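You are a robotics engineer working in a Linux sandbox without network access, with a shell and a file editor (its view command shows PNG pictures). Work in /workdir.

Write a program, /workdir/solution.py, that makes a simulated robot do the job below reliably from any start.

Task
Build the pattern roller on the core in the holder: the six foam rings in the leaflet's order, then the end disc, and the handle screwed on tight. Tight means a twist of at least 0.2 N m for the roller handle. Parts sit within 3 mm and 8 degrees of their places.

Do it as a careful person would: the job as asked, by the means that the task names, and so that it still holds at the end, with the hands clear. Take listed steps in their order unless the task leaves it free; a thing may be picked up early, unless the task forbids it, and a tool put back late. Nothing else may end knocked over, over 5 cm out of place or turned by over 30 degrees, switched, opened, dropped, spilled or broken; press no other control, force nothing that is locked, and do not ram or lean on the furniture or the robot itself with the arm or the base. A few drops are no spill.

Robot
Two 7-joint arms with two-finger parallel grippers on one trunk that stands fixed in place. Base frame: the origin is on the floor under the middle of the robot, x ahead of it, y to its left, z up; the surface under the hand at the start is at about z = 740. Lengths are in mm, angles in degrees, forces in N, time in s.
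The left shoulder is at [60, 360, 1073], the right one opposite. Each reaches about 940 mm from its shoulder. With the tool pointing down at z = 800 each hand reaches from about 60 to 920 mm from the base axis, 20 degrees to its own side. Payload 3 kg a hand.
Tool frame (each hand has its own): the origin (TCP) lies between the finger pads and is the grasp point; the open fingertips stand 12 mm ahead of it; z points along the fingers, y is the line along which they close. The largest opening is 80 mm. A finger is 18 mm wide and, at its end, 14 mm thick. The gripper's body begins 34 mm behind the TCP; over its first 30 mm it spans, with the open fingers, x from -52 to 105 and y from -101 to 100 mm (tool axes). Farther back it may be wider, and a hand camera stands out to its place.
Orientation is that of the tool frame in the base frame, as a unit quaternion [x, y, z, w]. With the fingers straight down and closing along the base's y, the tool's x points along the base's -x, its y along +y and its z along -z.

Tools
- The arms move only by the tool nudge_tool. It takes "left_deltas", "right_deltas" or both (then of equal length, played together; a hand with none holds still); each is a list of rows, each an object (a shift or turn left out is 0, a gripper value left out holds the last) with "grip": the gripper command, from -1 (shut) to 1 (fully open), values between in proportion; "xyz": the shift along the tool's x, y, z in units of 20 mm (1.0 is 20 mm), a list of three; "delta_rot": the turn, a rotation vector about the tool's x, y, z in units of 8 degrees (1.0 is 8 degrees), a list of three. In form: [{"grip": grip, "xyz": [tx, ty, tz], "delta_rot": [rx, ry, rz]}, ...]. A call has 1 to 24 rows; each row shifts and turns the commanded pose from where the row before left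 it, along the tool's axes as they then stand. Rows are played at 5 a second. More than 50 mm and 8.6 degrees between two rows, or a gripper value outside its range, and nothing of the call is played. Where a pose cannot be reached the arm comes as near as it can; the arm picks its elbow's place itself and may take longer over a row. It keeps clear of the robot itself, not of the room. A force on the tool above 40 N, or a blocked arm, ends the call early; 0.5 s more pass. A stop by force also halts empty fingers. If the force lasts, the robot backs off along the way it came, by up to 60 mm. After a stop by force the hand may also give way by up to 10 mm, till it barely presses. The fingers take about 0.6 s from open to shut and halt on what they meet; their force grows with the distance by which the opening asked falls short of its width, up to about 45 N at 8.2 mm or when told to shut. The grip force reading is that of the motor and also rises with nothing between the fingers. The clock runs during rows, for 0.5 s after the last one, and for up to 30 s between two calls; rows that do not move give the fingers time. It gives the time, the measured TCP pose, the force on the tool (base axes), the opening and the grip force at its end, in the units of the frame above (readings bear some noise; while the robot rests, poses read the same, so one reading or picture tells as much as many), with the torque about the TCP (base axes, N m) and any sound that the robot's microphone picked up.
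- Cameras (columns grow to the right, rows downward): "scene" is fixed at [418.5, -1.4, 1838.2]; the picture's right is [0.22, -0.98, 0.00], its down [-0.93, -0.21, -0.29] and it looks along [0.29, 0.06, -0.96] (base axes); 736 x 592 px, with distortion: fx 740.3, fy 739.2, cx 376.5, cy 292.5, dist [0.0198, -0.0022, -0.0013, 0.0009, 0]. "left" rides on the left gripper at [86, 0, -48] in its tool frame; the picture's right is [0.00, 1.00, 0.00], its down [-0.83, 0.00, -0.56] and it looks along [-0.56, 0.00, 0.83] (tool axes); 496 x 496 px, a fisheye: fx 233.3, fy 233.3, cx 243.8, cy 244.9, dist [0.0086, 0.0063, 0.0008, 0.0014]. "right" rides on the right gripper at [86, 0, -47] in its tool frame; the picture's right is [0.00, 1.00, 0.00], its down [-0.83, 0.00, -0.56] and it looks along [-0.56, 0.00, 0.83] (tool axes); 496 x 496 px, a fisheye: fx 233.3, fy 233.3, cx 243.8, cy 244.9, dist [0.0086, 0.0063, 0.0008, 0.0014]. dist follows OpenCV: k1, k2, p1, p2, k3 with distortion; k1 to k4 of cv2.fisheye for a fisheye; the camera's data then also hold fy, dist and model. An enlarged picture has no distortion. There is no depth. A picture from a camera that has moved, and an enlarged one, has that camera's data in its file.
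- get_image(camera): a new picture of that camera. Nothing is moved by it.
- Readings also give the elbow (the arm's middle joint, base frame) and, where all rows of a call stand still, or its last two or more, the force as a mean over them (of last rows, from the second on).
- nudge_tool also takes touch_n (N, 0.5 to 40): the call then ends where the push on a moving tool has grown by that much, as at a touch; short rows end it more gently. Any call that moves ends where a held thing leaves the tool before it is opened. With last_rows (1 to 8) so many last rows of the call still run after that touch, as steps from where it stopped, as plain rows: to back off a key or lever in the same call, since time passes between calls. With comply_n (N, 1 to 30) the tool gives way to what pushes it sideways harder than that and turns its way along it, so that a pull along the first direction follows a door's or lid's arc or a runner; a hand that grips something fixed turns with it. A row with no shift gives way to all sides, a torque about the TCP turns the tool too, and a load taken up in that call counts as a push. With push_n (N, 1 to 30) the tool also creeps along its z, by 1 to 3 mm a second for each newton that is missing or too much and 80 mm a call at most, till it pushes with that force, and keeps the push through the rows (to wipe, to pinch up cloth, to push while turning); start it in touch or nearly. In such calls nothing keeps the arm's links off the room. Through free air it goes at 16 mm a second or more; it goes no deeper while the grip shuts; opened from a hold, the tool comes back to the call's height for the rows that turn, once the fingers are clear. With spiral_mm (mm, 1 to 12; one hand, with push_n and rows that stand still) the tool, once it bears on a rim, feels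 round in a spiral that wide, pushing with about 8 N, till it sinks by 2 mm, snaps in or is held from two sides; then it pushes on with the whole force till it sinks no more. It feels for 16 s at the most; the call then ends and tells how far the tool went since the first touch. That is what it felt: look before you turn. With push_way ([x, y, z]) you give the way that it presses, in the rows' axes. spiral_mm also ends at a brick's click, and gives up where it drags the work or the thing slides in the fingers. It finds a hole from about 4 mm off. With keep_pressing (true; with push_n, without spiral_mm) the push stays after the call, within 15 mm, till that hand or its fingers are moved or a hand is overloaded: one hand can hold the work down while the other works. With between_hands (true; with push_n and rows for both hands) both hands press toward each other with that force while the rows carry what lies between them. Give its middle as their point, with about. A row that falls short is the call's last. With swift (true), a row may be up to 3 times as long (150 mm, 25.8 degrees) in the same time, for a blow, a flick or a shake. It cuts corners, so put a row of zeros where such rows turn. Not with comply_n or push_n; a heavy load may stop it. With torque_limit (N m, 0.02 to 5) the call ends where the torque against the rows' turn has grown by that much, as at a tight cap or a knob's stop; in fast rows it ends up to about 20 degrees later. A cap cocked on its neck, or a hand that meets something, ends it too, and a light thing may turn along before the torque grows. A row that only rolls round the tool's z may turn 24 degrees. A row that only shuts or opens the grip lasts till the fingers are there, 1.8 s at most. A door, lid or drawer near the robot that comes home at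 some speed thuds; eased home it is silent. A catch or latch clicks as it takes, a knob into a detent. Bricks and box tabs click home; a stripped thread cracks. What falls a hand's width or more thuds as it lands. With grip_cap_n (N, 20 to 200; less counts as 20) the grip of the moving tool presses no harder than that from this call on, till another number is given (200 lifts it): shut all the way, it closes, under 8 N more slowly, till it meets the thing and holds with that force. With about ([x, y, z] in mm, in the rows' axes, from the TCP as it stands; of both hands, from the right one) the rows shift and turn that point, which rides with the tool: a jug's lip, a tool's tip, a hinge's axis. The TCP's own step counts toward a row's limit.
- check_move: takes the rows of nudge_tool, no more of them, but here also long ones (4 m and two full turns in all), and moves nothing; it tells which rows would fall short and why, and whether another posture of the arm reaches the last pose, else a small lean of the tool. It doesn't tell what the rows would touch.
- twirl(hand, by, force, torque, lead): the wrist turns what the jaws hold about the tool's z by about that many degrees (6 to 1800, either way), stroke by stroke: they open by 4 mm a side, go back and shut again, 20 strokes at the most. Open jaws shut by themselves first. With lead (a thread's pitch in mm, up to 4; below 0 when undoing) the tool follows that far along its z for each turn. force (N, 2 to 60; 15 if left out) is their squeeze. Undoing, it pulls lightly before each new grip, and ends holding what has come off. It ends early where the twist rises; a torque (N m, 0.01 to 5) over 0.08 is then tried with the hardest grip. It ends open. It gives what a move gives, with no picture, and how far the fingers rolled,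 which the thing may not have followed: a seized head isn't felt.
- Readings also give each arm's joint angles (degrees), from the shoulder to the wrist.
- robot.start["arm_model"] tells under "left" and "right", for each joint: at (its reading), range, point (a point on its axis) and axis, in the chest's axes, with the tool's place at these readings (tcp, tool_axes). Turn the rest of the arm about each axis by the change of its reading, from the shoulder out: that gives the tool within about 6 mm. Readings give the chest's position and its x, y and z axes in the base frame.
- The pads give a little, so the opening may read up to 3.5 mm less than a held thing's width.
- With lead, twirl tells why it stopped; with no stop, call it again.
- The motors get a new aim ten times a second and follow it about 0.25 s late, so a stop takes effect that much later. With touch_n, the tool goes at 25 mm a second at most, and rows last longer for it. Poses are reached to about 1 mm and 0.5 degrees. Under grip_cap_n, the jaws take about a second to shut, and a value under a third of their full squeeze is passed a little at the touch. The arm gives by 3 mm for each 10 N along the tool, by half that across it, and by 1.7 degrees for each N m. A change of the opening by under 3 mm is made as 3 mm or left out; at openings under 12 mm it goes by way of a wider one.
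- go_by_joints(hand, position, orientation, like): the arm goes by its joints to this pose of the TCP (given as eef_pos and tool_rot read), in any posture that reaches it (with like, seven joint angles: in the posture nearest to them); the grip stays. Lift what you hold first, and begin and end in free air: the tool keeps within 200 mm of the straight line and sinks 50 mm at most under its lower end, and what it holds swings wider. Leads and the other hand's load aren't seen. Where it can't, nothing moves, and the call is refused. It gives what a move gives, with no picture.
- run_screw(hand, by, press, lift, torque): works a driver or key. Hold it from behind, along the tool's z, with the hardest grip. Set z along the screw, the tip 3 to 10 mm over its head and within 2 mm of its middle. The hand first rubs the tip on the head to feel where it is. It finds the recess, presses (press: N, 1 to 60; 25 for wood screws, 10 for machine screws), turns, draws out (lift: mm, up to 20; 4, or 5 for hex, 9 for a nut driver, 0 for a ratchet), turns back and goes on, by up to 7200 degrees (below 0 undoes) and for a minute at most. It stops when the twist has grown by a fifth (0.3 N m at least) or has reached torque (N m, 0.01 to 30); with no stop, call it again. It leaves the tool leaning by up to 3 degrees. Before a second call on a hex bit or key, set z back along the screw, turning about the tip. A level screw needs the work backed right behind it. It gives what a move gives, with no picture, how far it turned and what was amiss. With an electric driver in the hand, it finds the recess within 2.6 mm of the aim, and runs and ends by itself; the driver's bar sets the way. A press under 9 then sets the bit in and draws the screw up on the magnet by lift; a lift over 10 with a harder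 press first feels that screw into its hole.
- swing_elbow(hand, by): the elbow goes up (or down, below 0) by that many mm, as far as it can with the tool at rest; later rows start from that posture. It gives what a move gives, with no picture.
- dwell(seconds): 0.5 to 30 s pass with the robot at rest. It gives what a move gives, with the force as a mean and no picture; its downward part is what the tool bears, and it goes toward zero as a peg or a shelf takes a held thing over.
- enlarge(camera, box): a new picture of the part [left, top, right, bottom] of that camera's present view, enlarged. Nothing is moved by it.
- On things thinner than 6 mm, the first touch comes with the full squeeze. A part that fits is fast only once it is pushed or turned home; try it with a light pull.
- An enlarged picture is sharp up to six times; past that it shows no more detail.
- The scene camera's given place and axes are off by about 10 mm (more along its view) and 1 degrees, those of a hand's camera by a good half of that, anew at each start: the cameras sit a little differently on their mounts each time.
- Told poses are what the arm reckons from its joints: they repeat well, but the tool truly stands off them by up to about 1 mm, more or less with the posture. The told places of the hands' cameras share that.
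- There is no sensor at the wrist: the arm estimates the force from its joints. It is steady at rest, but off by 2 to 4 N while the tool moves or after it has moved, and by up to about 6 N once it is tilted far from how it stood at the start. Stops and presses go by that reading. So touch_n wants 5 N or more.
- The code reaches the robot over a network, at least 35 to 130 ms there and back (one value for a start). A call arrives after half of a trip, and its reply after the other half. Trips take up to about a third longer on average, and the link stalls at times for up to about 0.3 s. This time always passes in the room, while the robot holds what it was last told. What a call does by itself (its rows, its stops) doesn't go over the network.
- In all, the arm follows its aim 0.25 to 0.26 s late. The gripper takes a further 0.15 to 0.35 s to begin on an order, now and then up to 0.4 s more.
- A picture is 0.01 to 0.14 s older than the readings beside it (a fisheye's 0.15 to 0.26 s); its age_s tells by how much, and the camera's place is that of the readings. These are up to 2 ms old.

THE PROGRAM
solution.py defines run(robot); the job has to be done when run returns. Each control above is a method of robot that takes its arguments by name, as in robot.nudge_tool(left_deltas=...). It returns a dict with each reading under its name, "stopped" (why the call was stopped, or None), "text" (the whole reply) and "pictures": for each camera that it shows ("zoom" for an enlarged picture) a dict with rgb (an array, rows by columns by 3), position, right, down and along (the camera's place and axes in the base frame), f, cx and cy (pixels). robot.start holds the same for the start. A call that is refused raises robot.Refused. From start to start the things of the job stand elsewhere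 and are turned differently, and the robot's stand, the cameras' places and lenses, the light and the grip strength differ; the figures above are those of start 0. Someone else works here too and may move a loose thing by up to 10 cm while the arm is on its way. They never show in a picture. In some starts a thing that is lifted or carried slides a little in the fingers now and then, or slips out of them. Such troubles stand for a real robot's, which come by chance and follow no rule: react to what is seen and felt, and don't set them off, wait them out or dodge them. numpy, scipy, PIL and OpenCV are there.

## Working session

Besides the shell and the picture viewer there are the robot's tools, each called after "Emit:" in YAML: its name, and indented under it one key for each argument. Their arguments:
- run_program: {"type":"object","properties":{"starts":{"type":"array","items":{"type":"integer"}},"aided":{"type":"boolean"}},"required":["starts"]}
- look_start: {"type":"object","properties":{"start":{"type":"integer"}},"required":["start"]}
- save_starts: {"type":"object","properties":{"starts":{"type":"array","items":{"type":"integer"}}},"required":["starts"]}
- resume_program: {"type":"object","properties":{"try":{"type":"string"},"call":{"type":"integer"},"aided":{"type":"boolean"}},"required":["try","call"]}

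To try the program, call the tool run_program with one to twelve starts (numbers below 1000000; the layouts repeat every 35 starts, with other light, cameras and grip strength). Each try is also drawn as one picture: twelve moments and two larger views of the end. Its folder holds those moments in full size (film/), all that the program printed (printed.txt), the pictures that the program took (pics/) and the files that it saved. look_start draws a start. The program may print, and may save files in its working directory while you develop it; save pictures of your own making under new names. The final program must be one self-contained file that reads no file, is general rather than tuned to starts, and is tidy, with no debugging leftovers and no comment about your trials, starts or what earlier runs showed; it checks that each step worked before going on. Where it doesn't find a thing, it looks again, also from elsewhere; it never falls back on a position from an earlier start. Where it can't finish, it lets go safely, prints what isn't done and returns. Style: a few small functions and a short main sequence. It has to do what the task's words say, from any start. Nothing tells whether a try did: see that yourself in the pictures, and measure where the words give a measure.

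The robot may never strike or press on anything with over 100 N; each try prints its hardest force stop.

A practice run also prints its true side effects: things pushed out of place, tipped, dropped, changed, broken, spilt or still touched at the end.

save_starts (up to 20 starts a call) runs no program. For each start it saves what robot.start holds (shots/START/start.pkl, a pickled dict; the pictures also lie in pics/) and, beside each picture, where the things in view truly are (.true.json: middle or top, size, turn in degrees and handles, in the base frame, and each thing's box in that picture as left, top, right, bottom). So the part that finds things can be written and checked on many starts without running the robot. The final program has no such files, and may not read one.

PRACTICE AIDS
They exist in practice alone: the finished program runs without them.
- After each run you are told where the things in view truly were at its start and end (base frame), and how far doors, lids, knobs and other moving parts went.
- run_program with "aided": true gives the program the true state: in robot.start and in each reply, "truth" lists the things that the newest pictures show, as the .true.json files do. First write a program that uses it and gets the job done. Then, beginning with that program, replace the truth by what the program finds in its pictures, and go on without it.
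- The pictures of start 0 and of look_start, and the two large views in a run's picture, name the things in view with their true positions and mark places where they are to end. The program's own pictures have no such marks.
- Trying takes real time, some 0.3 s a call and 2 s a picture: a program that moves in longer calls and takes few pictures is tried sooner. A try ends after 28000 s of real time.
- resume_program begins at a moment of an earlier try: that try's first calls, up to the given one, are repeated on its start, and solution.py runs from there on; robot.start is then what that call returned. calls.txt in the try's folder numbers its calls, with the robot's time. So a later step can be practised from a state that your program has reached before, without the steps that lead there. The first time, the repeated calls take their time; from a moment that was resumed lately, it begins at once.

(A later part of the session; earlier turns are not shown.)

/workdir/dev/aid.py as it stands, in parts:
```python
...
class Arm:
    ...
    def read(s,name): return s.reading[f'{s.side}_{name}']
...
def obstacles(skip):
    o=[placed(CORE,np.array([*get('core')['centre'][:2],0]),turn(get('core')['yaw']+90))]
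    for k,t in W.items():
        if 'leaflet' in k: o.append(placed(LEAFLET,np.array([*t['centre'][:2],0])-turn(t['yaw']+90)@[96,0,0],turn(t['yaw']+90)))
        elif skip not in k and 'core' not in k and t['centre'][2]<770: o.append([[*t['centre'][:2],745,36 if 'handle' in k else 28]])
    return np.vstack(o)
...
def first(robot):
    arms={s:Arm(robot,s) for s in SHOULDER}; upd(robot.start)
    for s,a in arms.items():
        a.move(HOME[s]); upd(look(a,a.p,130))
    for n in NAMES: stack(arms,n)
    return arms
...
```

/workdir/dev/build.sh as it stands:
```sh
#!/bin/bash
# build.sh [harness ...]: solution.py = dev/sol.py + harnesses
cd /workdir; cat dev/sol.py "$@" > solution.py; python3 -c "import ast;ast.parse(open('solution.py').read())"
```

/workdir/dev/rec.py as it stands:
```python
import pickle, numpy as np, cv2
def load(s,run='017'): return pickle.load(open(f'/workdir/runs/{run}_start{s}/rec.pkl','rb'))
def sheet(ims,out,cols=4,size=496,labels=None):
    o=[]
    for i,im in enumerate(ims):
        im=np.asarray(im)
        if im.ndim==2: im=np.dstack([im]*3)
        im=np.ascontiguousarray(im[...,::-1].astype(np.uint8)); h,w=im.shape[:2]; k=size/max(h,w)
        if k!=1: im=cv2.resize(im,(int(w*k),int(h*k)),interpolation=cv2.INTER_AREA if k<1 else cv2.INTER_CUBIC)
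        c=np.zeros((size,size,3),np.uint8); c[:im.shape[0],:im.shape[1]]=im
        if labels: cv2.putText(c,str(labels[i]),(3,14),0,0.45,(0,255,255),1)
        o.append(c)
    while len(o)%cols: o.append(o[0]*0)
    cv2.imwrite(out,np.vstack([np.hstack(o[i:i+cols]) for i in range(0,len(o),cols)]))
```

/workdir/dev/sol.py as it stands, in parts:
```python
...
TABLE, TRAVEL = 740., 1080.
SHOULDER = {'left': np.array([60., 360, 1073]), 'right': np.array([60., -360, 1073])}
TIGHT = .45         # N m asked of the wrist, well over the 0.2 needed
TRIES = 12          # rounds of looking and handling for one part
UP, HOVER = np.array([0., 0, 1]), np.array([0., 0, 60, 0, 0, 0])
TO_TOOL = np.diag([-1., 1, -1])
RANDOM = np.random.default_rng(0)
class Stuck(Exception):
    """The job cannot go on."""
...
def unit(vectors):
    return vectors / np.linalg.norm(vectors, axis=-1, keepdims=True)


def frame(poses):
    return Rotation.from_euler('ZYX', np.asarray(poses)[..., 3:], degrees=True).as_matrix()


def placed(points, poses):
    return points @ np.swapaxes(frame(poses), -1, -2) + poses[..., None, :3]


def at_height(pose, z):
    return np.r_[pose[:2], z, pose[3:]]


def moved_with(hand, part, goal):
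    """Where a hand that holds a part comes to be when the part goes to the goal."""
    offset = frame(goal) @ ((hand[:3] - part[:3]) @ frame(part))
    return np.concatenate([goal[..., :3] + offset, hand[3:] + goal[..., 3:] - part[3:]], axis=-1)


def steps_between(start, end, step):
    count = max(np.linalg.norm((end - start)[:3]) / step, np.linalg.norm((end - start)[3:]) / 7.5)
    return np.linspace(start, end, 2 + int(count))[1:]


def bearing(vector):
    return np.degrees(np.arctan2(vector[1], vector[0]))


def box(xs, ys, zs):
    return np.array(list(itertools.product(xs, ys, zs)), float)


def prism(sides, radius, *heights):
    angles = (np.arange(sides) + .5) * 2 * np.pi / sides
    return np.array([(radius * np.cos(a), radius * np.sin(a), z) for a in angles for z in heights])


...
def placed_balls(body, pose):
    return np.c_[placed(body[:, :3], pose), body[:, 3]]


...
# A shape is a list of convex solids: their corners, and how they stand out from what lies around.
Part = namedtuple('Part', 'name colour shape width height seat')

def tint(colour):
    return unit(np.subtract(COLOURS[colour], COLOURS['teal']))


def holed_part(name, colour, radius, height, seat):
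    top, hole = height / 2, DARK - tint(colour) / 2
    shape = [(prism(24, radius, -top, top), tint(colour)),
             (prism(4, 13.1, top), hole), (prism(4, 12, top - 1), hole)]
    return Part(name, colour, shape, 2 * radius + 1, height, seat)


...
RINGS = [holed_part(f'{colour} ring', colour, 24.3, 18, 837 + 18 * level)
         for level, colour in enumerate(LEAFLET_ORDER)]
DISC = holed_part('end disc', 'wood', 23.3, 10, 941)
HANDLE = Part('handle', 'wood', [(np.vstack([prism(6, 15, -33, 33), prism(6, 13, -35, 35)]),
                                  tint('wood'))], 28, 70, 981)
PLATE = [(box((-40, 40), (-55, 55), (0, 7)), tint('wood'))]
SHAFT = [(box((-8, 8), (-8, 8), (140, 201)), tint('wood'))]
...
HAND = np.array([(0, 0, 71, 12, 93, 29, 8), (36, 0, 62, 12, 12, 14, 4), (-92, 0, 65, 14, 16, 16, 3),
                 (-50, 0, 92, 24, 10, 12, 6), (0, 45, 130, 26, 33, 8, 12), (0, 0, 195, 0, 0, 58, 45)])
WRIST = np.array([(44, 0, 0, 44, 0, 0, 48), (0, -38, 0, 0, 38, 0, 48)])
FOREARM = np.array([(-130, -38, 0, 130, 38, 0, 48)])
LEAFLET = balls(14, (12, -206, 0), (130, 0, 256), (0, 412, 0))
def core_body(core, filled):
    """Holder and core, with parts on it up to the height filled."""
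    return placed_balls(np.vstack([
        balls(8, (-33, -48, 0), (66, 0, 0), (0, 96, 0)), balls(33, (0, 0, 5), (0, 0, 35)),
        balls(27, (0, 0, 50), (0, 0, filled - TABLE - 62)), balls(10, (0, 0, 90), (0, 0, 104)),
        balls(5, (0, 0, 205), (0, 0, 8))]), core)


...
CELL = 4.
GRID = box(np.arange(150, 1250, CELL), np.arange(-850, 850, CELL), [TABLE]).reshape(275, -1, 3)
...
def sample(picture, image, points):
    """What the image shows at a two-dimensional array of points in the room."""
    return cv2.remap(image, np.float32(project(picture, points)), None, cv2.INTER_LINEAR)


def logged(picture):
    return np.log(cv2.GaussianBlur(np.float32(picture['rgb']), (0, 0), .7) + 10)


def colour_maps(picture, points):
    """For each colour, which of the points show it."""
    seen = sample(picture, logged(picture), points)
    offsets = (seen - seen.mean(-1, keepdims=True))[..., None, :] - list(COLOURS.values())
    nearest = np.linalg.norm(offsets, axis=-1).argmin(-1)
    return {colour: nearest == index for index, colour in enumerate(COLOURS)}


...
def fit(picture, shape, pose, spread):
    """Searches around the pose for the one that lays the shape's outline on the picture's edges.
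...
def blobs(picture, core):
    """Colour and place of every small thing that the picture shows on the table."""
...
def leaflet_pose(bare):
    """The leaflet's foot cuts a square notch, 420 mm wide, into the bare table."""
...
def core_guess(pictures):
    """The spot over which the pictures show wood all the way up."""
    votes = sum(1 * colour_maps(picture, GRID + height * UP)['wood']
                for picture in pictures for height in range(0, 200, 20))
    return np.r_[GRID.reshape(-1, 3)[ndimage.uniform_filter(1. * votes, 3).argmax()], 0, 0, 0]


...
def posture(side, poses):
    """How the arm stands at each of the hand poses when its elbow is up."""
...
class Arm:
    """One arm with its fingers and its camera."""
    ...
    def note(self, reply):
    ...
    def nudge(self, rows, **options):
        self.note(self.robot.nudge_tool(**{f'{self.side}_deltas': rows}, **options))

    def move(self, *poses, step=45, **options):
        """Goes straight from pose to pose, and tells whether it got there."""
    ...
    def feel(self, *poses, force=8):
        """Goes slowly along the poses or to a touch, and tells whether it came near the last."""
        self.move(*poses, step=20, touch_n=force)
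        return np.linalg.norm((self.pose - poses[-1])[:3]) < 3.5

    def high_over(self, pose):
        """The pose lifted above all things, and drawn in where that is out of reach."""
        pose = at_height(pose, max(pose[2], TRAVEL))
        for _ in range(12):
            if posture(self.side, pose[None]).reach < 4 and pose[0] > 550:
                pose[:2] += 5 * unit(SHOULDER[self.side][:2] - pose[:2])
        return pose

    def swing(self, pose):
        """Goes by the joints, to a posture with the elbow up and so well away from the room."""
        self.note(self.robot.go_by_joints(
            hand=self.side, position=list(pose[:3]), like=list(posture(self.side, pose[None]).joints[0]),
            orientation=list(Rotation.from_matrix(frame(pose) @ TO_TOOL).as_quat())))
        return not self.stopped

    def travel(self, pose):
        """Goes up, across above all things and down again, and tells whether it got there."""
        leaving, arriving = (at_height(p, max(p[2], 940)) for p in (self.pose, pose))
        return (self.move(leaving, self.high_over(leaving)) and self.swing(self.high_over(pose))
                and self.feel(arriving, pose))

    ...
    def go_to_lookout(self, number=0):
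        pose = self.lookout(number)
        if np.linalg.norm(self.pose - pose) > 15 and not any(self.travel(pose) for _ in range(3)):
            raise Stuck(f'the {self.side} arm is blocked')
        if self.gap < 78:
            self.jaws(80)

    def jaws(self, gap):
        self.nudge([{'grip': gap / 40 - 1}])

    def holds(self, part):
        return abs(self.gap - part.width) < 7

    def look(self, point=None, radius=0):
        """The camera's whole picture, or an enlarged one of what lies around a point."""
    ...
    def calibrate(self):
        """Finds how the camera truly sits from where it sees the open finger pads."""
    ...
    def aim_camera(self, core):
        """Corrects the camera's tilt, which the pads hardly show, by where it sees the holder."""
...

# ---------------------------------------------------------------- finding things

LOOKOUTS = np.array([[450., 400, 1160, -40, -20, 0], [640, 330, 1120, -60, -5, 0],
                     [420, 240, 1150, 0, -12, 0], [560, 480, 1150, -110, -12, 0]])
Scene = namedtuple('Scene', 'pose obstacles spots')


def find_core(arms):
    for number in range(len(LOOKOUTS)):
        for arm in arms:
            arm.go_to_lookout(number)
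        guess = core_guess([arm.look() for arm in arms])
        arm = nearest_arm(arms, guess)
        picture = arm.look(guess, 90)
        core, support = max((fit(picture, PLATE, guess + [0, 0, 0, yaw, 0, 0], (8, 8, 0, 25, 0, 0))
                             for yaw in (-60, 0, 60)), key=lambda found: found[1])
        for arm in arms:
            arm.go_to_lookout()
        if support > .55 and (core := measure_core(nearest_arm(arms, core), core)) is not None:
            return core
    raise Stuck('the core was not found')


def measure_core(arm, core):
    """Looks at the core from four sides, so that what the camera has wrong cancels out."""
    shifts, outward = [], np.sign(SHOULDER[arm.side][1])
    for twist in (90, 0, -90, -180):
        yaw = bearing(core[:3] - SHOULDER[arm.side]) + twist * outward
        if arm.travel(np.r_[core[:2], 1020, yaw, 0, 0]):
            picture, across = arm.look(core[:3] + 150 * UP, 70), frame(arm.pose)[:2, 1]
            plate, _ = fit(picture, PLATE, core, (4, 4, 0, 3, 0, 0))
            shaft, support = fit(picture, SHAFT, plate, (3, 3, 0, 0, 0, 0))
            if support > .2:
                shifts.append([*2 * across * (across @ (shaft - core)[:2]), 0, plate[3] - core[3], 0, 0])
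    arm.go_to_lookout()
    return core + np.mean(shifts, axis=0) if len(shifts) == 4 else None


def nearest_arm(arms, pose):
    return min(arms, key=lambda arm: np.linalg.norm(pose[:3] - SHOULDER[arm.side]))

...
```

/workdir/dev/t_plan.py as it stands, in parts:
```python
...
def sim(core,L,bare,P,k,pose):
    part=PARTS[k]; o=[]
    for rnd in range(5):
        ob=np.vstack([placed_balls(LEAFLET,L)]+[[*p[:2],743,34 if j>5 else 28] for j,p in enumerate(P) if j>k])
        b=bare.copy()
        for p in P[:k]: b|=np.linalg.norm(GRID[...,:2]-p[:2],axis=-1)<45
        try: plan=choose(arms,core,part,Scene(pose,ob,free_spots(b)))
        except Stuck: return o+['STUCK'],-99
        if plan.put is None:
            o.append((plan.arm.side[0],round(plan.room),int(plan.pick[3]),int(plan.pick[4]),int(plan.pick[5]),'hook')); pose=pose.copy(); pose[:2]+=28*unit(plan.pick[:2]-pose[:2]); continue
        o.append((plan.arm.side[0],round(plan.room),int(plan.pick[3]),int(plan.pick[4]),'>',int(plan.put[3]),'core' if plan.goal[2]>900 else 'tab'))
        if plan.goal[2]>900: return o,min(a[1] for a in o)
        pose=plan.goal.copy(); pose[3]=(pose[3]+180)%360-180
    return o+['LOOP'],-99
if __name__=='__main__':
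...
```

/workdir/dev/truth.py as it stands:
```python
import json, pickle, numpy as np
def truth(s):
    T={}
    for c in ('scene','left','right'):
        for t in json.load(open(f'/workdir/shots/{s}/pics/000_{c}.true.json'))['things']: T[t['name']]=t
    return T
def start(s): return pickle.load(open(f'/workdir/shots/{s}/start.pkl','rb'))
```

```bash
cd /workdir; cp dev/sol.py dev/sol_v2.py; python3 - <<'EOF'
s=open('dev/sol.py').read()
head=s[:s.index("# ---------------------------------------------------------------- finding things")]
head=head.replace("TIGHT = .45         # N m asked of the wrist, well over the 0.2 needed","TIGHT = .4          # N m; the wrist's reading is rough, so this is well over the 0.2 needed")
head=head.replace("TRIES = 12 ","TRIES = 15 ")
head=head.replace('''        self.note(self.robot.go_by_joints(
            hand=self.side, position=list(pose[:3]), like=list(posture(self.side, pose[None]).joints[0]),
            orientation=list(Rotation.from_matrix(frame(pose) @ TO_TOOL).as_quat())))
        return not self.stopped
''','''        turn = Rotation.from_matrix(frame(pose) @ TO_TOOL).as_quat()
        try:
            self.note(self.robot.go_by_joints(
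                hand=self.side, position=list(pose[:3]), orientation=list(turn),
                like=list(posture(self.side, pose[None]).joints[0])))
        except self.robot.Refused:
            return False
        return not self.stopped
''')
tail='''# ---------------------------------------------------------------- finding things

LOOKOUTS = np.array([[450., 400, 1160, -40, -20, 0], [640, 330, 1120, -60, -5, 0],
                     [420, 240, 1150, 0, -12, 0], [560, 480, 1150, -110, -12, 0]])
Scene = namedtuple('Scene', 'pose obstacles spots')


def stand_back(arms, lookout=0):
    for arm in arms:
        arm.go_to_lookout(lookout)


def nearest_arm(arms, pose):
    return min(arms, key=lambda arm: np.linalg.norm(pose[:3] - SHOULDER[arm.side]))


def best_fit(fits):
    return max(fits, key=lambda found: found[1], default=(None, 0))


def find_core(arms):
    for lookout in range(len(LOOKOUTS)):
        stand_back(arms, lookout)
        guess = core_guess([arm.look() for arm in arms])
        arm = nearest_arm(arms, guess)
        picture = arm.look(guess, 90)
        core, support = best_fit(fit(picture, PLATE, guess + yaw * TURN, (8, 8, 0, 25, 0, 0))
                                 for yaw in (-60, 0, 60))
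        stand_back(arms)
        if support > .55 and (core := measure_core(arm, core)) is not None:
            return core
    raise Stuck('the core was not found')


def measure_core(arm, core):
    """Looks at the core from four sides, so that what the camera has wrong cancels out."""
    shifts, heading = [], bearing(core[:3] - SHOULDER[arm.side])
    for twist in np.array([90, 0, -90, -180]) * np.sign(SHOULDER[arm.side][1]):
        if arm.travel(np.r_[core[:2], 1020, heading + twist, 0, 0]):
            picture, across = arm.look(core[:3] + 150 * UP, 70), frame(arm.pose)[:, 1]
            plate, _ = fit(picture, PLATE, core, (7, 7, 0, 3, 0, 0))
            shaft, support = fit(picture, SHAFT, plate, (4, 4, 0, 0, 0, 0))
            if support > .2:
                shifts.append(np.r_[2 * across * (across @ (shaft - core)[:3]), (plate - core)[3:]])
    arm.go_to_lookout()
    return at_height(core + np.mean(shifts, axis=0), TABLE) if len(shifts) == 4 else None


def right_way_round(picture, pose):
    """Turns a lying handle's pose round if the end that faces the camera shows it to be wrong."""
    toward = unit(picture['position'] - pose[:3]) @ frame(pose)[:, 2]
    if not pose[4] or abs(toward) < .3:
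        return pose
    circles = np.array([prism(12, radius, 35 * np.sign(toward)) for radius in (1.5, 8)])
    middle, around = np.median(sample(picture, logged(picture), placed(circles, pose)).mean(-1), 1)
    shows_hole = around - middle > .15
    return pose + 180 * TURN if shows_hole == (toward > 0) else pose


def identify(arm, part, point):
    """The pose of the part that fits best to a blob of its colour, and how well."""
    picture = arm.look(point, 70)
    ray = unit(picture['position'] - point)
    lying = [(13, yaw, -90) for yaw in (-45, 45)] if part is HANDLE else []
    guesses = [np.r_[point + ray * (TABLE + height - point[2]) / ray[2], yaw, pitch, 0]
               for height, yaw, pitch in [(part.height / 2, 0, 0), *lying]]
    pose, support = best_fit(fit(picture, part.shape, guess, (5, 5, 0, 30, 0, 0))
                             for guess in guesses)
    return right_way_round(picture, pose), support


def free_spots(bare):
    """Places with bare table all around, those between the arms first."""
    clear = CELL * ndimage.distance_transform_edt(ndimage.uniform_filter(1. * bare, 6) > .5)
    spots = GRID[::14, ::14][clear[::14, ::14] > 85]
    return sorted(spots, key=lambda spot: np.hypot(spot[0] - 480, spot[1]))[:8]


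def seated(arm, core, part):
    """Whether the near side of the part's place on the core shows the part's colour."""
    picture = arm.look(at_height(core, part.seat), 60)
    place = np.r_[core[:2], part.seat, bearing(picture['position'] - core[:3]), 0, 0]
    patch = box([part.width / 2 - 1], range(-6, 7), part.grip + np.arange(-2, 3))
    return colour_maps(picture, placed(patch, place)[None])[part.colour].mean() > .6


def survey(arms, core, part):
    """Finds the part, what else stands about, and free places. Gives None once it is seated."""
    things, bare = [], False
    for lookout in range(len(LOOKOUTS)):
        stand_back(arms, lookout)
        fits = []
        for arm in arms:
            picture = arm.look()
            bare = bare | colour_maps(picture, GRID)['teal']
            for colour, point in blobs(picture, core):
                things.append([*point[:2], TABLE + 3, 34 if colour == 'wood' else 28])
                if colour == part.colour:
                    fits.append(identify(arm, part, point))
        pose, support = best_fit(fits)
        if support > .65:
            stand_back(arms)
            others = [thing for thing in things if np.linalg.norm(thing[:2] - pose[:2]) > 35]
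            leaflet = placed_balls(LEAFLET, leaflet_pose(bare))
            return Scene(pose, np.vstack([leaflet, *others]), free_spots(bare))
        if any(seated(arm, core, part) for arm in arms):
            return None
    raise Stuck(f'the {part.name} was not found')


# ---------------------------------------------------------------- planning

Plan = namedtuple('Plan', 'room action gap arm pick put')
LEANS = (0, -10, 10, -20, 20, -28, 30, 40, 48)
ENOUGH = 8          # mm of room that a move should have


def clearance(boxes, origins, axes, obstacles):
    """For each placing of the rounded boxes, their distance from the obstacles and the table."""
    middles, halves, radii = boxes[:, :3], boxes[:, 3:6], boxes[:, 6]
    local = np.float32((obstacles[:, :3] - origins[:, None]) @ axes)
    beside = np.min([(np.linalg.norm(np.maximum(abs(local - middle) - half, 0), axis=-1)
                      - obstacles[:, 3]).min(1, initial=np.inf) - radius
                     for middle, half, radius in zip(middles, halves, radii)], axis=0)
    lowest = origins[:, 2] + (axes[:, 2] @ middles.T - abs(axes[:, 2]) @ halves.T - radii).min(1)
    return np.where(lowest > TABLE + 1, beside, -np.inf)


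def room(arm, poses, gap, obstacles):
    """How many mm the arm has to spare at each pose, as to its reach and to things in the way."""
    mirror = np.array([1, np.sign(SHOULDER[arm.side][1]), 1])
    reach, _, wrist, wrist_axes, forearm_axes = posture(arm.side, poses)
    from_other_hand = np.linalg.norm(poses[:, :2] - arm.lookout()[:2] * [1, -1], axis=1) - 260
    rooms = np.minimum(ENOUGH + reach, from_other_hand).clip(max=22)
    able = (reach > 0) & (from_other_hand > 0)
    if able.any():
        near = obstacles[cdist(obstacles[:, :2], poses[able, :2]).min(1) < 330]
        fingers = np.array([(0, side * (gap / 2 + 7), 11, 9, 7, 21, 0) for side in (-1, 1)])
        for boxes, origins, axes in ((np.vstack([HAND, fingers]), poses[:, :3], frame(poses)),
                                     (WRIST, wrist, wrist_axes), (FOREARM, wrist, forearm_axes)):
            spare = clearance(boxes, origins[able], axes[able] * mirror, near)
            rooms[able] = np.minimum(rooms[able], spare)
    return np.where(able, rooms, -np.inf)


def hands_at(point, yaws, leans, rolls=(0,)):
    """Hand poses whose pads are at the point, or as much higher as keeps them off the table."""
    hands = np.array([(*point, *angles) for angles in box(yaws, leans, rolls)])
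    axes = frame(hands)
    hands[:, 2] = np.maximum(hands[:, 2], TABLE + 2 + 9 * (abs(axes[:, 2, 0]) + axes[:, 2, 2]))
    hands[:, :3] += 3 * axes[..., 2]
    return hands[abs(hands[:, 3]) < 240]


def grips(part, pose, exact=True):
    """Hand poses that take the part: exactly, or well enough to move it elsewhere on the table."""
    yaws, heights = np.arange(-240, 240, 10), [part.grip]
    if pose[4]:
        yaws = pose[3] % 360 + np.arange(-540, 540, 180)
        if not exact:
            yaws, heights = np.r_[yaws, yaws - 25, yaws + 25], [-part.grip, 0, part.grip]
    return np.vstack([hands_at(pose[:3] + height * frame(pose)[:, 2], yaws, LEANS)
                      for height in heights])


def touches(pose):
    """Hand poses with the tip of one wide open finger on the middle of the part's top."""
    top = pose[:3] + (pose[2] - TABLE + 8) * UP
    hands = hands_at(top, range(-240, 240, 6), range(-35, 51, 5), (-5, 0, 5))
    to_finger = np.c_[44 * frame(hands)[..., 1], 0 * hands[:, 3:]]
    return np.vstack([hands + to_finger, hands - to_finger])


def places_nearby(arms, part, pose, obstacles):
    """Places to which the part can slide, and where a hand has room to take it."""
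    def leeway(place):
        return min(cdist([place[:3]], obstacles[:, :3])[0] - obstacles[:, 3]) - part.width / 2

    places = [np.r_[pose[:3] + shift, pose[3:]] for way in (45, 90) for shift in prism(16, way, 0)]
    return [place for place in places
            if min(map(leeway, steps_between(pose, place, 15))) > min(leeway(pose), ENOUGH)
            and any(room(arm, grips(part, place), part.width + 20, obstacles).max() > 2 * ENOUGH
                    for arm in arms)]


def worth(arm, picks, rooms):
    """Having room counts most, then an upright hand, and one that is already turned that way."""
    as_it_stands = np.linalg.norm((picks - arm.pose)[..., 3:], axis=-1) < 6
    return (np.where(rooms < ENOUGH, 3 * (rooms - 2 * ENOUGH), rooms) + 6 * as_it_stands
            - .15 * abs(picks[..., 4]) - .02 * abs(picks[..., 3]))


def best_plan(arms, action, gap, pose, picks, at_pick, goals, at_put):
    """The best of the picks, with the best of the goals."""
    options = []
    for arm in arms if len(goals) else ():
        rooms = room(arm, picks, gap, at_pick)
        values = worth(arm, picks, rooms) - RANDOM.random(len(picks))
        options += zip(values, rooms, itertools.repeat(arm), picks)
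    best, best_value = Plan(-np.inf, *[None] * 5), -np.inf
    for value, spare, arm, pick in sorted(options, key=lambda option: -option[0]):
        if value <= best_value + 3 or spare < -10:
            break
        puts = moved_with(pick, pose, np.array(goals))
        rooms = np.minimum(spare, room(arm, puts, gap, at_put))
        values = worth(arm, pick, rooms) - .01 * abs(puts[:, 3])
        if values[index := values.argmax()] > best_value:
            best, best_value = Plan(rooms[index], action, gap, arm, pick, puts[index]), values[index]
    return best


def moves(arms, core, part, scene):
    """Plans for the part's next move, the most useful first."""
    def on_table(height, pitch, leeway):
        return [[*spot[:2], height, yaw, pitch, 0] for spot in scene.spots
                for yaw in range(-540, 900, 30) if abs(yaw % 360 - 180) <= leeway]

    pose, picks, gap = scene.pose, grips(part, scene.pose), part.width + 20
    around = np.vstack([scene.obstacles, core_body(core, part.seat - part.height / 2)])
    if pose[4]:     # A lying handle is stood up, which needs a hand leaning over its plain end.
        picks = picks[(picks[:, 4] <= -20) & (np.cos(np.radians(picks[:, 3] - pose[3])) > 0)]
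        yield best_plan(arms, move_over, gap, pose, picks, around,
                        on_table(TABLE + part.height / 2, 0, 180), around)
    else:
        picks = picks[picks[:, 4] == 0] if part is HANDLE else picks
        goals = [at_height(core, part.release) + twist * TURN for twist in range(-720, 720, 90)]
        yield best_plan(arms, put_on_core, gap, pose, picks, around, goals, scene.obstacles)
    for leeway in (30, 180):    # Out in the open, a handle lies best with that end pointing away.
        yield best_plan(arms, move_over, gap, pose, grips(part, pose, exact=False), around,
                        on_table(pose[2], pose[4], leeway), around)
    yield best_plan(arms, drag, 80, pose, touches(pose), around,
                    places_nearby(arms, part, pose, around), around)


def choose(arms, core, part, scene):
    """The first move that has enough room, or else the one that has most."""
    best = Plan(-10, *[None] * 5)
    for plan in moves(arms, core, part, scene):
        if plan.room >= ENOUGH:
            return plan
        best = max(best, plan, key=lambda plan: plan.room)
    if best.action is None:
        raise Stuck(f'the {part.name} cannot be reached')
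    return best


# ---------------------------------------------------------------- handling

def approach(arms, core, part, scene):
    """Goes over the part and plans anew from a close look. Gives None if it is no longer there."""
    plan = choose(arms, core, part, scene)
    for _ in range(3):
        arm = plan.arm
        if not arm.travel(plan.pick + HOVER):
            break
        picture = arm.look(scene.pose, 70)
        pose, support = fit(picture, part.shape, scene.pose, (6, 6, 0, 15, 0, 0))
        if support < .6 or np.linalg.norm((pose - scene.pose)[:3]) > 25:
            break
        scene = scene._replace(pose=right_way_round(picture, pose))
        plan = choose(arms, core, part, scene)
        if plan.arm is not arm:
            arm.go_to_lookout()
        elif np.linalg.norm(arm.pose - plan.pick - HOVER) < 25:
            arm.jaws(plan.gap)
            return plan
    return None


def take(part, plan):
    """Lowers the hand around the part, and tells whether it then holds it."""
    if not plan.arm.feel(plan.pick + HOVER, plan.pick):
        return False
    plan.arm.jaws(0)
    return plan.arm.holds(part)


def set_down(arm, part, *poses):
    """Lowers the part on to the table, at the first of the hand poses that the arm gets to."""
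    pose = next((pose for pose in poses if arm.holds(part) and arm.travel(pose + HOVER)), poses[-1])
    if arm.holds(part):
        arm.feel(at_height(arm.pose, pose[2] - 2))


def thread_on(arm, part, put):
    """Lowers a part over the core. Where it sticks, the hand feels around and twists a little."""
    for twist in (0, 4, -4, 8, -8):
        turned = put + twist * TURN
        if arm.feel(at_height(turned, arm.pose[2] + 1), turned, force=15):
            return True
        if not arm.holds(part):
            break
        arm.nudge([{}], push_n=10, spiral_mm=5, push_way=list(frame(arm.pose)[2] @ -TO_TOOL))
        if arm.pose[2] < put[2] + 3:
            return True
    return False


def put_on_core(part, plan):
    """Puts the part on the core, or back on the table if it will not go on."""
    arm = plan.arm
    if take(part, plan) and not (arm.travel(plan.put + HOVER) and thread_on(arm, part, plan.put)):
        set_down(arm, part, plan.pick)


def move_over(part, plan):
    """Carries the part to another place on the table."""
    if take(part, plan):
        set_down(plan.arm, part, plan.put, plan.pick)


def drag(part, plan):
    """Presses a fingertip on the part and slides it over the table."""
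    arm = plan.arm
    arm.feel(plan.pick + HOVER, plan.pick - 10 * RISE)
    if abs(arm.pose[2] - plan.pick[2]) < 7:
        pressing = arm.pose - 3 * RISE
        arm.feel(pressing, at_height(plan.put, pressing[2]), force=25)


def install(arms, core, part):
    """Looks, and makes the part's next move, until it is seen in its place on the core."""
    for _ in range(TRIES):
        scene = survey(arms, core, part)
        if scene is None:
            return
        if plan := approach(arms, core, part, scene):
            plan.action(part, plan)
            plan.arm.jaws(plan.gap)
    raise Stuck(f'the {part.name} would not go on')


def screw_tight(arms, core):
    """Turns the handle down its thread, until a fresh grip finds that it turns no further."""
    stand_back(arms)
    arm, turned = nearest_arm(arms, core), 0
    arm.jaws(HANDLE.width + 20)
    if any(arm.travel(np.r_[core[:2], HANDLE.seat + 28, 0, 0, 0]) for _ in range(3)):
        for _ in range(8):
            reply = arm.robot.twirl(hand=arm.side, by=1800, force=20, torque=TIGHT, lead=1.25)
            arm.note(reply)
            turned += reply['fingers rolled']
            hard = any(words in (arm.stopped or '') for words in ('rose to the torque', 'too hard'))
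            if hard and reply['fingers rolled'] < 200 and turned > 1080:
                return
    raise Stuck('the handle does not get tight')


def run(robot):
    arms = [Arm(robot, side) for side in SHOULDER]
    to_fit = [*RINGS, DISC, HANDLE]
    try:
        for arm in arms:
            arm.calibrate()
        core = find_core(arms)
        for arm in arms:
            arm.aim_camera(core)
        while to_fit:
            install(arms, core, to_fit[0])
            del to_fit[0]
        screw_tight(arms, core)
        stand_back(arms)
    except Stuck as trouble:
        steps = [f'putting on the {part.name}' for part in to_fit] + ['screwing the handle tight']
        print(f'Stopped because {trouble}. Not done: {", ".join(steps)}.')
        for arm in arms:
            arm.move(arm.high_over(arm.pose))
'''
head=head.replace("UP, HOVER = np.array([0., 0, 1]), np.array([0., 0, 60, 0, 0, 0])","UP, RISE, TURN = np.eye(3)[2], np.eye(6)[2], np.eye(6)[3]\nHOVER = 60 * RISE")
head=head.replace("Part = namedtuple('Part', 'name colour shape width height seat')","# A part is gripped that far over its middle, let go at one height and seated at the other.\nPart = namedtuple('Part', 'name colour shape width height grip release seat')")
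head=head.replace("return Part(name, colour, shape, 2 * radius + 1, height, seat)","return Part(name, colour, shape, 2 * radius + 1, height, 0, max(seat, 925), seat)")
head=head.replace("tint('wood'))], 28, 70, 981)","tint('wood'))], 28, 70, 22, 986, 981)")
open('dev/sol.py','w').write(head+tail)

t=open('dev/t_plan.py').read()
a=t.index("        if plan.put is None:"); b=t.index("    return o+['LOOP']")
t=t[:a]+'''        o.append((plan.arm.side[0],round(plan.room),int(plan.pick[3]),int(plan.pick[4]),'>',int(plan.put[3]),int(plan.put[4]),plan.action.__name__[:4]))
        if plan.action is put_on_core: return o,min(a[1] for a in o)
        new=moved_with(pose,plan.pick,plan.put)
        if plan.action is drag: o[-1]+=((new-pose)[:2].round(),)
        pose=new; pose[3]=(pose[3]+180)%360-180; pose[4:]=pose[4:].round()
'''+t[b:]
open('dev/t_plan.py','w').write(t)
EOF
python3 dev/t_plan.py 2>&1 | cut -c1-260
```

```text
0 | purple ring | core | [710.  50.] | at | [853.  46.  41.] | l 9 72 30 > 72 30 drag [-18.  88.] | l 16 -60 -28 > -101 -28 put_ | 1s
0 | handle | core | [710.  50.] | at | [625.  51.  60.] | r 9 60 -20 > 0 70 move | l 22 0 0 > 0 0 put_ | 0s
3 | handle | core | [660. 150.] | at | [659. 259.  82.] | l 20 57 0 > -175 0 move | l 22 -150 -20 > 0 70 move | l 21 0 0 > 0 0 put_ | 0s
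5 | orange ring | core | [660. 100.] | at | [747. 139. 173.] | l 21 -6 15 > -6 15 drag [-50.  75.] | l 22 -70 0 > 27 0 put_ | 3s
5 | handle | core | [660. 100.] | at | [830. 178. 111.] | l 10 111 20 > -150 20 move | l 19 -150 -20 > 0 70 move | l 18 0 0 > 0 0 put_ | 0s
6 | end disc | core | [710. 150.] | at | [818.  90. -98.] | l 18 -150 40 > -150 40 drag [-25. -37.] | r 19 70 -28 > -12 -28 put_ | 1s
6 | handle | core | [710. 150.] | at | [768. 244. -40.] | l 8 -40 -20 > 0 70 move | l 21 0 0 > 0 0 put_ | 0s
7 | handle | core | [660.   0.] | at | [578. 248. -56.] | l 22 -31 10 > -125 10 move | l 21 5 0 > 5 0 move | l 21 5 0 > 5 0 move | l 21 5 0 > 5 0 move | l 21 5 0 > 5 0 move | LOOP | 0s
8 | yellow ring | core | [710.  50.] | at | [827.  78. 101.] | l 1 -20 -28 > -31 -28 put_ | 1s
8 | handle | core | [710.  50.] | at | [791. 170. 133.] | l 20 -47 0 > 30 0 move | r 22 5 0 > 5 0 move | r 22 5 0 > 5 0 move | l 22 5 0 > 5 0 move | r 22 5 0 > 5 0 move | LOOP | 0s
9 | purple ring | core | [710.   0.] | at | [ 921. -234. -112.] | r 9 10 -28 > 32 -28 put_ | 0s
10 | handle | core | [660. 100.] | at | [591. 189.  -2.] | l 17 -2 0 > -150 0 move | l 19 -150 -20 > 0 70 move | l 18 0 0 > 0 0 put_ | 0s
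11 | orange ring | core | [710. -50.] | at | [814. -17. -63.] | l 7 -102 -5 > -102 -5 drag [-50.  75.] | l 20 20 0 > -7 0 put_ | 2s
12 | green ring | core | [710. 100.] | at | [796.  81. -92.] | r 13 0 -15 > 0 -15 drag [-18. -88.] | r 22 -20 -10 > -18 -10 put_ | 2s
12 | handle | core | [710. 100.] | at | [ 680.  182. -180.] | l 15 -25 0 > 5 0 move | l 22 -150 -20 > 0 70 move | l 18 0 0 > 0 0 put_ | 0s
15 | purple ring | core | [710.  50.] | at | [800.  96.  87.] | l 21 6 -15 > 6 -15 drag [25. 37.] | l 20 -70 -20 > 23 -20 put_ | 3s
15 | handle | core | [710.  50.] | at | [662. 203.  94.] | l 21 -61 0 > -5 0 move | r 22 150 -20 > 0 70 move | l 22 0 0 > 0 0 put_ | 0s
16 | green ring | core | [ 660. -100.] | at | [727. -51. -92.] | l 22 0 5 > 0 5 drag [25. 37.] | l 22 0 -10 > 2 -10 put_ | 5s
16 | handle | core | [ 660. -100.] | at | [576.  83. -74.] | r 21 81 0 > 5 0 move | l 22 -150 -20 > 0 70 move | r 22 0 0 > 0 0 put_ | 0s
17 | handle | core | [690.  50.] | at | [ 719. -346. -123.] | r 22 32 0 > 5 0 move | r 8 210 -20 > -30 70 move | l 22 0 0 > 30 0 put_ | 0s
18 | handle | core | [ 690. -150.] | at | [ 699. -259. -117.] | r 22 38 0 > -55 0 move | r 22 150 -20 > 0 70 move | r 20 0 0 > 0 0 put_ | 0s
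19 | handle | core | [660.   0.] | at | [535. 247. -36.] | l 22 -11 10 > -125 10 move | l 21 5 0 > 5 0 move | l 21 5 0 > 5 0 move | l 21 5 0 > 5 0 move | l 21 5 0 > 5 0 move | LOOP | 0s
21 | blue ring | core | [660. 150.] | at | [ 739.  131. -117.] | l 9 30 30 > -33 30 put_ | 0s
22 | end disc | core | [660. 200.] | at | [ 893.  142. -107.] | l 8 -132 50 > -132 50 drag [-75. -50.] | l 22 40 -20 > 57 -20 put_ | 1s
23 | handle | core | [660. -50.] | at | [ 817.  -69. -142.] | r 8 -117 48 > -5 48 move | r 20 -5 0 > 175 0 move | r 22 -5 0 > -5 0 move | r 22 -5 0 > -5 0 move | r 22 -5 0 > -5 0 move | LOOP | 0s
24 | handle | core | [660. 100.] | at | [670. 252. 142.] | l 22 -38 0 > 0 0 move | l 18 -180 -20 > 0 70 move | l 18 0 0 > 0 0 put_ | 0s
25 | purple ring | core | [710. 150.] | at | [895. 145. -30.] | STUCK | 1s
26 | orange ring | core | [710.  50.] | at | [867. -19. -73.] | r 8 0 -25 > 0 -25 drag [-88. -18.] | r 21 90 -10 > -17 -10 put_ | 1s
28 | handle | core | [660.   0.] | at | [641. 164. 105.] | r 22 -50 0 > -5 0 move | r 18 150 -20 > -30 70 move | l 18 0 0 > 30 0 put_ | 0s
29 | purple ring | core | [760.  50.] | at | [840.  13.   1.] | r 12 -12 -15 > -12 -15 drag [-18. -88.] | r 22 50 -20 > 49 -20 put_ | 1s
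29 | handle | core | [760.  50.] | at | [ 837.  211. -169.] | l 20 -14 0 > 5 0 move | l 22 -150 -20 > 0 70 move | l 18 0 0 > 0 0 put_ | 0s
30 | handle | core | [710. 100.] | at | [675. 247.  69.] | l 20 44 0 > -175 0 move | l 16 -150 -20 > 0 70 move | l 18 0 0 > 0 0 put_ | 0s
32 | purple ring | core | [710. 100.] | at | [ 799.   29. -136.] | r 8 -90 48 > 136 48 put_ | 0s
32 | handle | core | [710. 100.] | at | [552. 106. 154.] | r 8 154 -20 > 0 70 move | l 21 0 0 > 0 0 put_ | 0s
33 | handle | core | [710. 150.] | at | [634. 400. 134.] | l 22 -21 10 > -5 10 move | r 22 150 -20 > 0 70 move | l 21 0 0 > 0 0 put_ | 0s
34 | handle | core | [660.  50.] | at | [430. 243.   3.] | l 22 28 20 > -125 20 move | l 20 -150 -20 > 0 70 move | l 21 0 0 > 0 0 put_ | 0s
45.9539475440979
```

```bash
cd /workdir; python3 - <<'EOF'
s=open('dev/sol.py').read()
a=s.index("def grips(part"); b=s.index("def choose(")
s=s[:a]+'''def any_grips(part, pose):
    """Hand poses that take the part well enough to move it elsewhere on the table."""
    if not pose[4]:
        return hands_at(pose[:3] + part.grip * UP, range(-240, 240, 10), LEANS)
    return np.vstack([hands_at(pose[:3] + along * frame(pose)[:, 2], like(pose[3], 180), LEANS)
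                      for along in (-part.grip, 0, part.grip)])


def good_grips(part, pose):
    """Hand poses from which the part can go on the core, or a lying handle be stood up."""
    if pose[4]:
        return hands_at(pose[:3] + part.grip * frame(pose)[:, 2], like(pose[3], 360), (-20, -28))
    leans = [0] if part is HANDLE else LEANS
    return hands_at(pose[:3] + part.grip * UP, range(-240, 240, 10), leans)


def touches(pose):
    """Hand poses with the tip of one wide open finger on the middle of the part's top."""
    top = pose[:3] + (pose[2] - TABLE + 8) * UP
    hands = hands_at(top, range(-240, 240, 6), range(-35, 51, 5), (-5, 0, 5))
    to_finger = np.c_[44 * frame(hands)[..., 1], 0 * hands[:, 3:]]
    return np.vstack([hands + to_finger, hands - to_finger])


def places_nearby(part, pose, obstacles):
    """Places to which the part can slide without meeting anything."""
    def leeway(place):
        return min(cdist([place[:3]], obstacles[:, :3])[0] - obstacles[:, 3]) - part.width / 2

    shifts = np.vstack([prism(12, distance, 0) for distance in (30, 60, 90)])
    return [place for place in pose + np.c_[shifts, 0 * shifts]
            if min(map(leeway, steps_between(pose, place, 15))) > min(leeway(pose), ENOUGH)]


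def drawbacks(arms, part, places, obstacles):
    """For each place, how much less room than at the best it leaves for a good grip."""
    rooms = [max(room(arm, good_grips(part, place), part.gap, obstacles).max() for arm in arms)
             for place in places]
    rooms = np.clip(rooms, -30, None)
    return rooms.max(initial=-30) - rooms


def worth(arm, picks, rooms):
    """Having room counts most, then an upright hand, and one that is already turned that way."""
    as_it_stands = np.linalg.norm((picks - arm.pose)[..., 3:], axis=-1) < 6
    return (np.where(rooms < ENOUGH, 3 * (rooms - 2 * ENOUGH), rooms) + 6 * as_it_stands
            - .15 * abs(picks[..., 4]) - .02 * abs(picks[..., 3]))


def best_plan(arms, action, gap, pose, picks, at_pick, goals, at_put, costs=0):
    """The best of the picks, with the best of the goals."""
    options = []
    for arm in arms if len(goals) else ():
        rooms = room(arm, picks, gap, at_pick)
        values = worth(arm, picks, rooms) - RANDOM.random(len(picks))
        options += zip(values, rooms, itertools.repeat(arm), picks)
    best, best_value = Plan(-np.inf, *[None] * 5), -np.inf
    for value, spare, arm, pick in sorted(options, key=lambda option: -option[0])[:300]:
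        if value <= best_value + 3:
            break
        puts = moved_with(pick, pose, np.array(goals))
        if action is not drag:
            puts[:, 3] = (puts[:, 3] + 180) % 360 - 180
        rooms = np.minimum(spare, room(arm, puts, gap, at_put))
        values = worth(arm, pick, rooms) - .01 * abs(puts[:, 3]) - costs
        if values[index := values.argmax()] > best_value:
            best, best_value = Plan(rooms[index], action, gap, arm, pick, puts[index]), values[index]
    return best


def moves(arms, core, part, scene):
    """Plans for the part's next move, the most useful first."""
    def on_table(height, pitch):
        return [np.r_[spot[:2], height, yaw, pitch, 0]
                for spot in scene.spots for yaw in range(0, 360, 30)]

    pose, picks = scene.pose, good_grips(part, scene.pose)
    around = np.vstack([scene.obstacles, core_body(core, part.seat - part.height / 2)])
    if pose[4]:
        goals = on_table(TABLE + part.height / 2, 0)
        yield best_plan(arms, move_over, part.gap, pose, picks, around, goals, around)
    else:
        goals = [at_height(core, part.release) + twist * TURN for twist in range(0, 360, 90)]
        yield best_plan(arms, put_on_core, part.gap, pose, picks, around, goals, scene.obstacles)
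    goals = on_table(pose[2], pose[4])
    costs = drawbacks(arms, part, goals, around) if pose[4] else 0
    yield best_plan(arms, move_over, part.gap, pose, any_grips(part, pose), around, goals, around, costs)
    goals = places_nearby(part, pose, around)
    costs = drawbacks(arms, part, goals, around)
    yield best_plan(arms, drag, 80, pose, touches(pose), around, goals, around, costs)


'''+s[b:]
s=s.replace("def hands_at(point","def like(yaw, period):\n    return yaw % period + np.arange(-720, 360, period)\n\n\ndef hands_at(point")
s=s.replace("'name colour shape width height grip release seat'","'name colour shape width gap height grip release seat'").replace("2 * radius + 1, height, 0,","2 * radius + 1, 2 * radius + 21, height, 0,").replace("28, 70, 22, 986, 981","28, 48, 70, 22, 986, 981").replace("HANDLE.width + 20","HANDLE.gap")
open('dev/sol.py','w').write(s)
EOF
sed -i 's/for rnd in range(5)/for rnd in range(8)/' dev/t_plan.py; python3 dev/t_plan.py 2>&1 | cut -c1-330
```

```text
0 | purple ring | core | [710.  50.] | at | [853.  46.  41.] | l 9 72 30 > 72 30 drag [-23.  87.] | l 19 -60 -28 > -101 -28 put_ | 2s
0 | handle | core | [710.  50.] | at | [625.  51.  60.] | r 9 60 -20 > 0 70 move | l 22 0 0 > 0 0 put_ | 0s
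3 | handle | core | [660. 150.] | at | [659. 259.  82.] | l 20 -98 0 > 30 0 move | l 22 -150 -20 > 0 70 move | l 21 0 0 > 0 0 put_ | 0s
5 | orange ring | core | [660. 100.] | at | [747. 139. 173.] | l 22 12 20 > 12 20 drag [-16.  58.] | l 22 20 20 > 27 20 put_ | 3s
5 | handle | core | [660. 100.] | at | [830. 178. 111.] | l 10 111 20 > -150 20 move | l 22 -150 -20 > 0 70 move | l 18 0 0 > 0 0 put_ | 0s
6 | end disc | core | [710. 150.] | at | [818.  90. -98.] | r 13 -6 -30 > -6 -30 drag [-42. -42.] | r 22 70 -20 > -12 -20 put_ | 2s
6 | handle | core | [710. 150.] | at | [768. 244. -40.] | l 8 -40 -20 > 0 70 move | l 21 0 0 > 0 0 put_ | 0s
7 | handle | core | [660.   0.] | at | [578. 248. -56.] | l 20 -56 10 > -150 10 move | l 22 -150 -20 > -90 70 move | l 21 0 0 > 0 0 put_ | 0s
8 | yellow ring | core | [710.  50.] | at | [827.  78. 101.] | l 15 -12 -25 > -12 -25 drag [ 8. 29.] | l 16 -6 -20 > -6 -20 drag [21. 21.] | l 8 -170 30 > 89 30 put_ | 3s
8 | handle | core | [710.  50.] | at | [791. 170. 133.] | l 20 -47 0 > 30 0 move | l 22 -150 -20 > 0 70 move | l 21 0 0 > 0 0 put_ | 0s
9 | purple ring | core | [710.   0.] | at | [ 921. -234. -112.] | r 9 10 -28 > 32 -28 put_ | 0s
10 | handle | core | [660. 100.] | at | [591. 189.  -2.] | l 17 -2 0 > -150 0 move | l 22 -150 -20 > 0 70 move | l 18 0 0 > 0 0 put_ | 0s
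11 | orange ring | core | [710. -50.] | at | [814. -17. -63.] | l 13 -162 10 > -162 10 drag [-21.  21.] | l 9 -170 10 > 73 10 put_ | 2s
12 | green ring | core | [710. 100.] | at | [796.  81. -92.] | r 13 0 -15 > 0 -15 drag [-23. -87.] | r 22 -20 -10 > -18 -10 put_ | 2s
12 | handle | core | [710. 100.] | at | [ 680.  182. -180.] | r 8 180 40 > 150 40 move | r 22 150 -20 > 0 70 move | l 21 0 0 > 0 0 put_ | 0s
15 | purple ring | core | [710.  50.] | at | [800.  96.  87.] | l 21 6 -15 > 6 -15 drag [ 8. 29.] | l 22 80 20 > 83 20 put_ | 3s
15 | handle | core | [710.  50.] | at | [662. 203.  94.] | l 20 -86 0 > 30 0 move | l 22 -150 -20 > 0 70 move | l 21 0 0 > 0 0 put_ | 0s
16 | green ring | core | [ 660. -100.] | at | [727. -51. -92.] | l 22 0 5 > 0 5 drag [ 8. 29.] | l 15 0 0 > 2 0 put_ | 5s
16 | handle | core | [ 660. -100.] | at | [576.  83. -74.] | r 19 106 0 > -30 0 move | r 22 150 -20 > 0 70 move | r 20 0 0 > 0 0 put_ | 0s
17 | handle | core | [690.  50.] | at | [ 719. -346. -123.] | r 21 57 0 > -60 0 move | r 22 120 -20 > -30 70 move | r 22 0 0 > 30 0 put_ | 0s
18 | handle | core | [ 690. -150.] | at | [ 699. -259. -117.] | r 22 63 0 > -30 0 move | r 22 150 -20 > 0 70 move | r 20 0 0 > 0 0 put_ | 0s
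19 | handle | core | [660.   0.] | at | [535. 247. -36.] | l 22 -36 10 > -120 10 move | l 17 -120 -20 > 30 70 move | l 18 0 0 > -30 0 put_ | 0s
21 | blue ring | core | [660. 150.] | at | [ 739.  131. -117.] | l 9 30 30 > -33 30 put_ | 0s
22 | end disc | core | [660. 200.] | at | [ 893.  142. -107.] | l 8 -132 50 > -132 50 drag [-64. -64.] | l 21 30 -20 > 47 -20 put_ | 1s
23 | handle | core | [660. -50.] | at | [ 817.  -69. -142.] | r 22 -54 20 > -54 20 drag [  8. -29.] | r 16 0 0 > 0 0 drag [-21. -21.] | r 22 0 0 > 0 0 drag [-64. -64.] | r 22 38 0 > -30 0 move | r 22 150 -20 > 30 70 move | l 18 0 0 > -30 0 put_ | 5s
24 | handle | core | [660. 100.] | at | [670. 252. 142.] | l 22 -38 0 > 0 0 move | r 22 180 -20 > 0 70 move | l 18 0 0 > 0 0 put_ | 0s
25 | purple ring | core | [710. 150.] | at | [895. 145. -30.] | l -7 84 25 > 84 25 drag [-29.   8.] | l 0 72 15 > 72 15 drag [-42.  42.] | l 2 12 -20 > 12 -20 drag [-29.   8.] | l 13 6 -15 > 6 -15 drag [-64.  64.] | l 21 40 0 > -20 0 put_ | 8s
26 | orange ring | core | [710.  50.] | at | [867. -19. -73.] | r 9 6 -25 > 6 -25 drag [-87. -23.] | r 22 130 10 > -67 10 put_ | 1s
28 | handle | core | [660.   0.] | at | [641. 164. 105.] | l 22 -75 0 > -30 0 move | r 22 150 -20 > 30 70 move | l 18 0 0 > -30 0 put_ | 0s
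29 | purple ring | core | [760.  50.] | at | [840.  13.   1.] | r 12 -12 -15 > -12 -15 drag [-23. -87.] | r 22 50 -10 > 49 -10 put_ | 1s
29 | handle | core | [760.  50.] | at | [ 837.  211. -169.] | l 20 11 0 > 30 0 move | l 22 -150 -20 > 0 70 move | l 18 0 0 > 0 0 put_ | 0s
30 | handle | core | [710. 100.] | at | [675. 247.  69.] | l 22 69 0 > -180 0 move | l 22 -180 -20 > 0 70 move | l 18 0 0 > 0 0 put_ | 0s
32 | purple ring | core | [710. 100.] | at | [ 799.   29. -136.] | r 8 -90 48 > 136 48 put_ | 0s
32 | handle | core | [710. 100.] | at | [552. 106. 154.] | r 8 154 -20 > 0 70 move | l 21 0 0 > 0 0 put_ | 0s
33 | handle | core | [710. 150.] | at | [634. 400. 134.] | l 22 -46 10 > 0 10 move | l 22 -180 -20 > 0 70 move | l 21 0 0 > 0 0 put_ | 0s
34 | handle | core | [660.  50.] | at | [430. 243.   3.] | l 22 3 20 > -120 20 move | l 17 -120 -20 > 0 70 move | l 21 0 0 > 0 0 put_ | 0s
62.96758031845093
```

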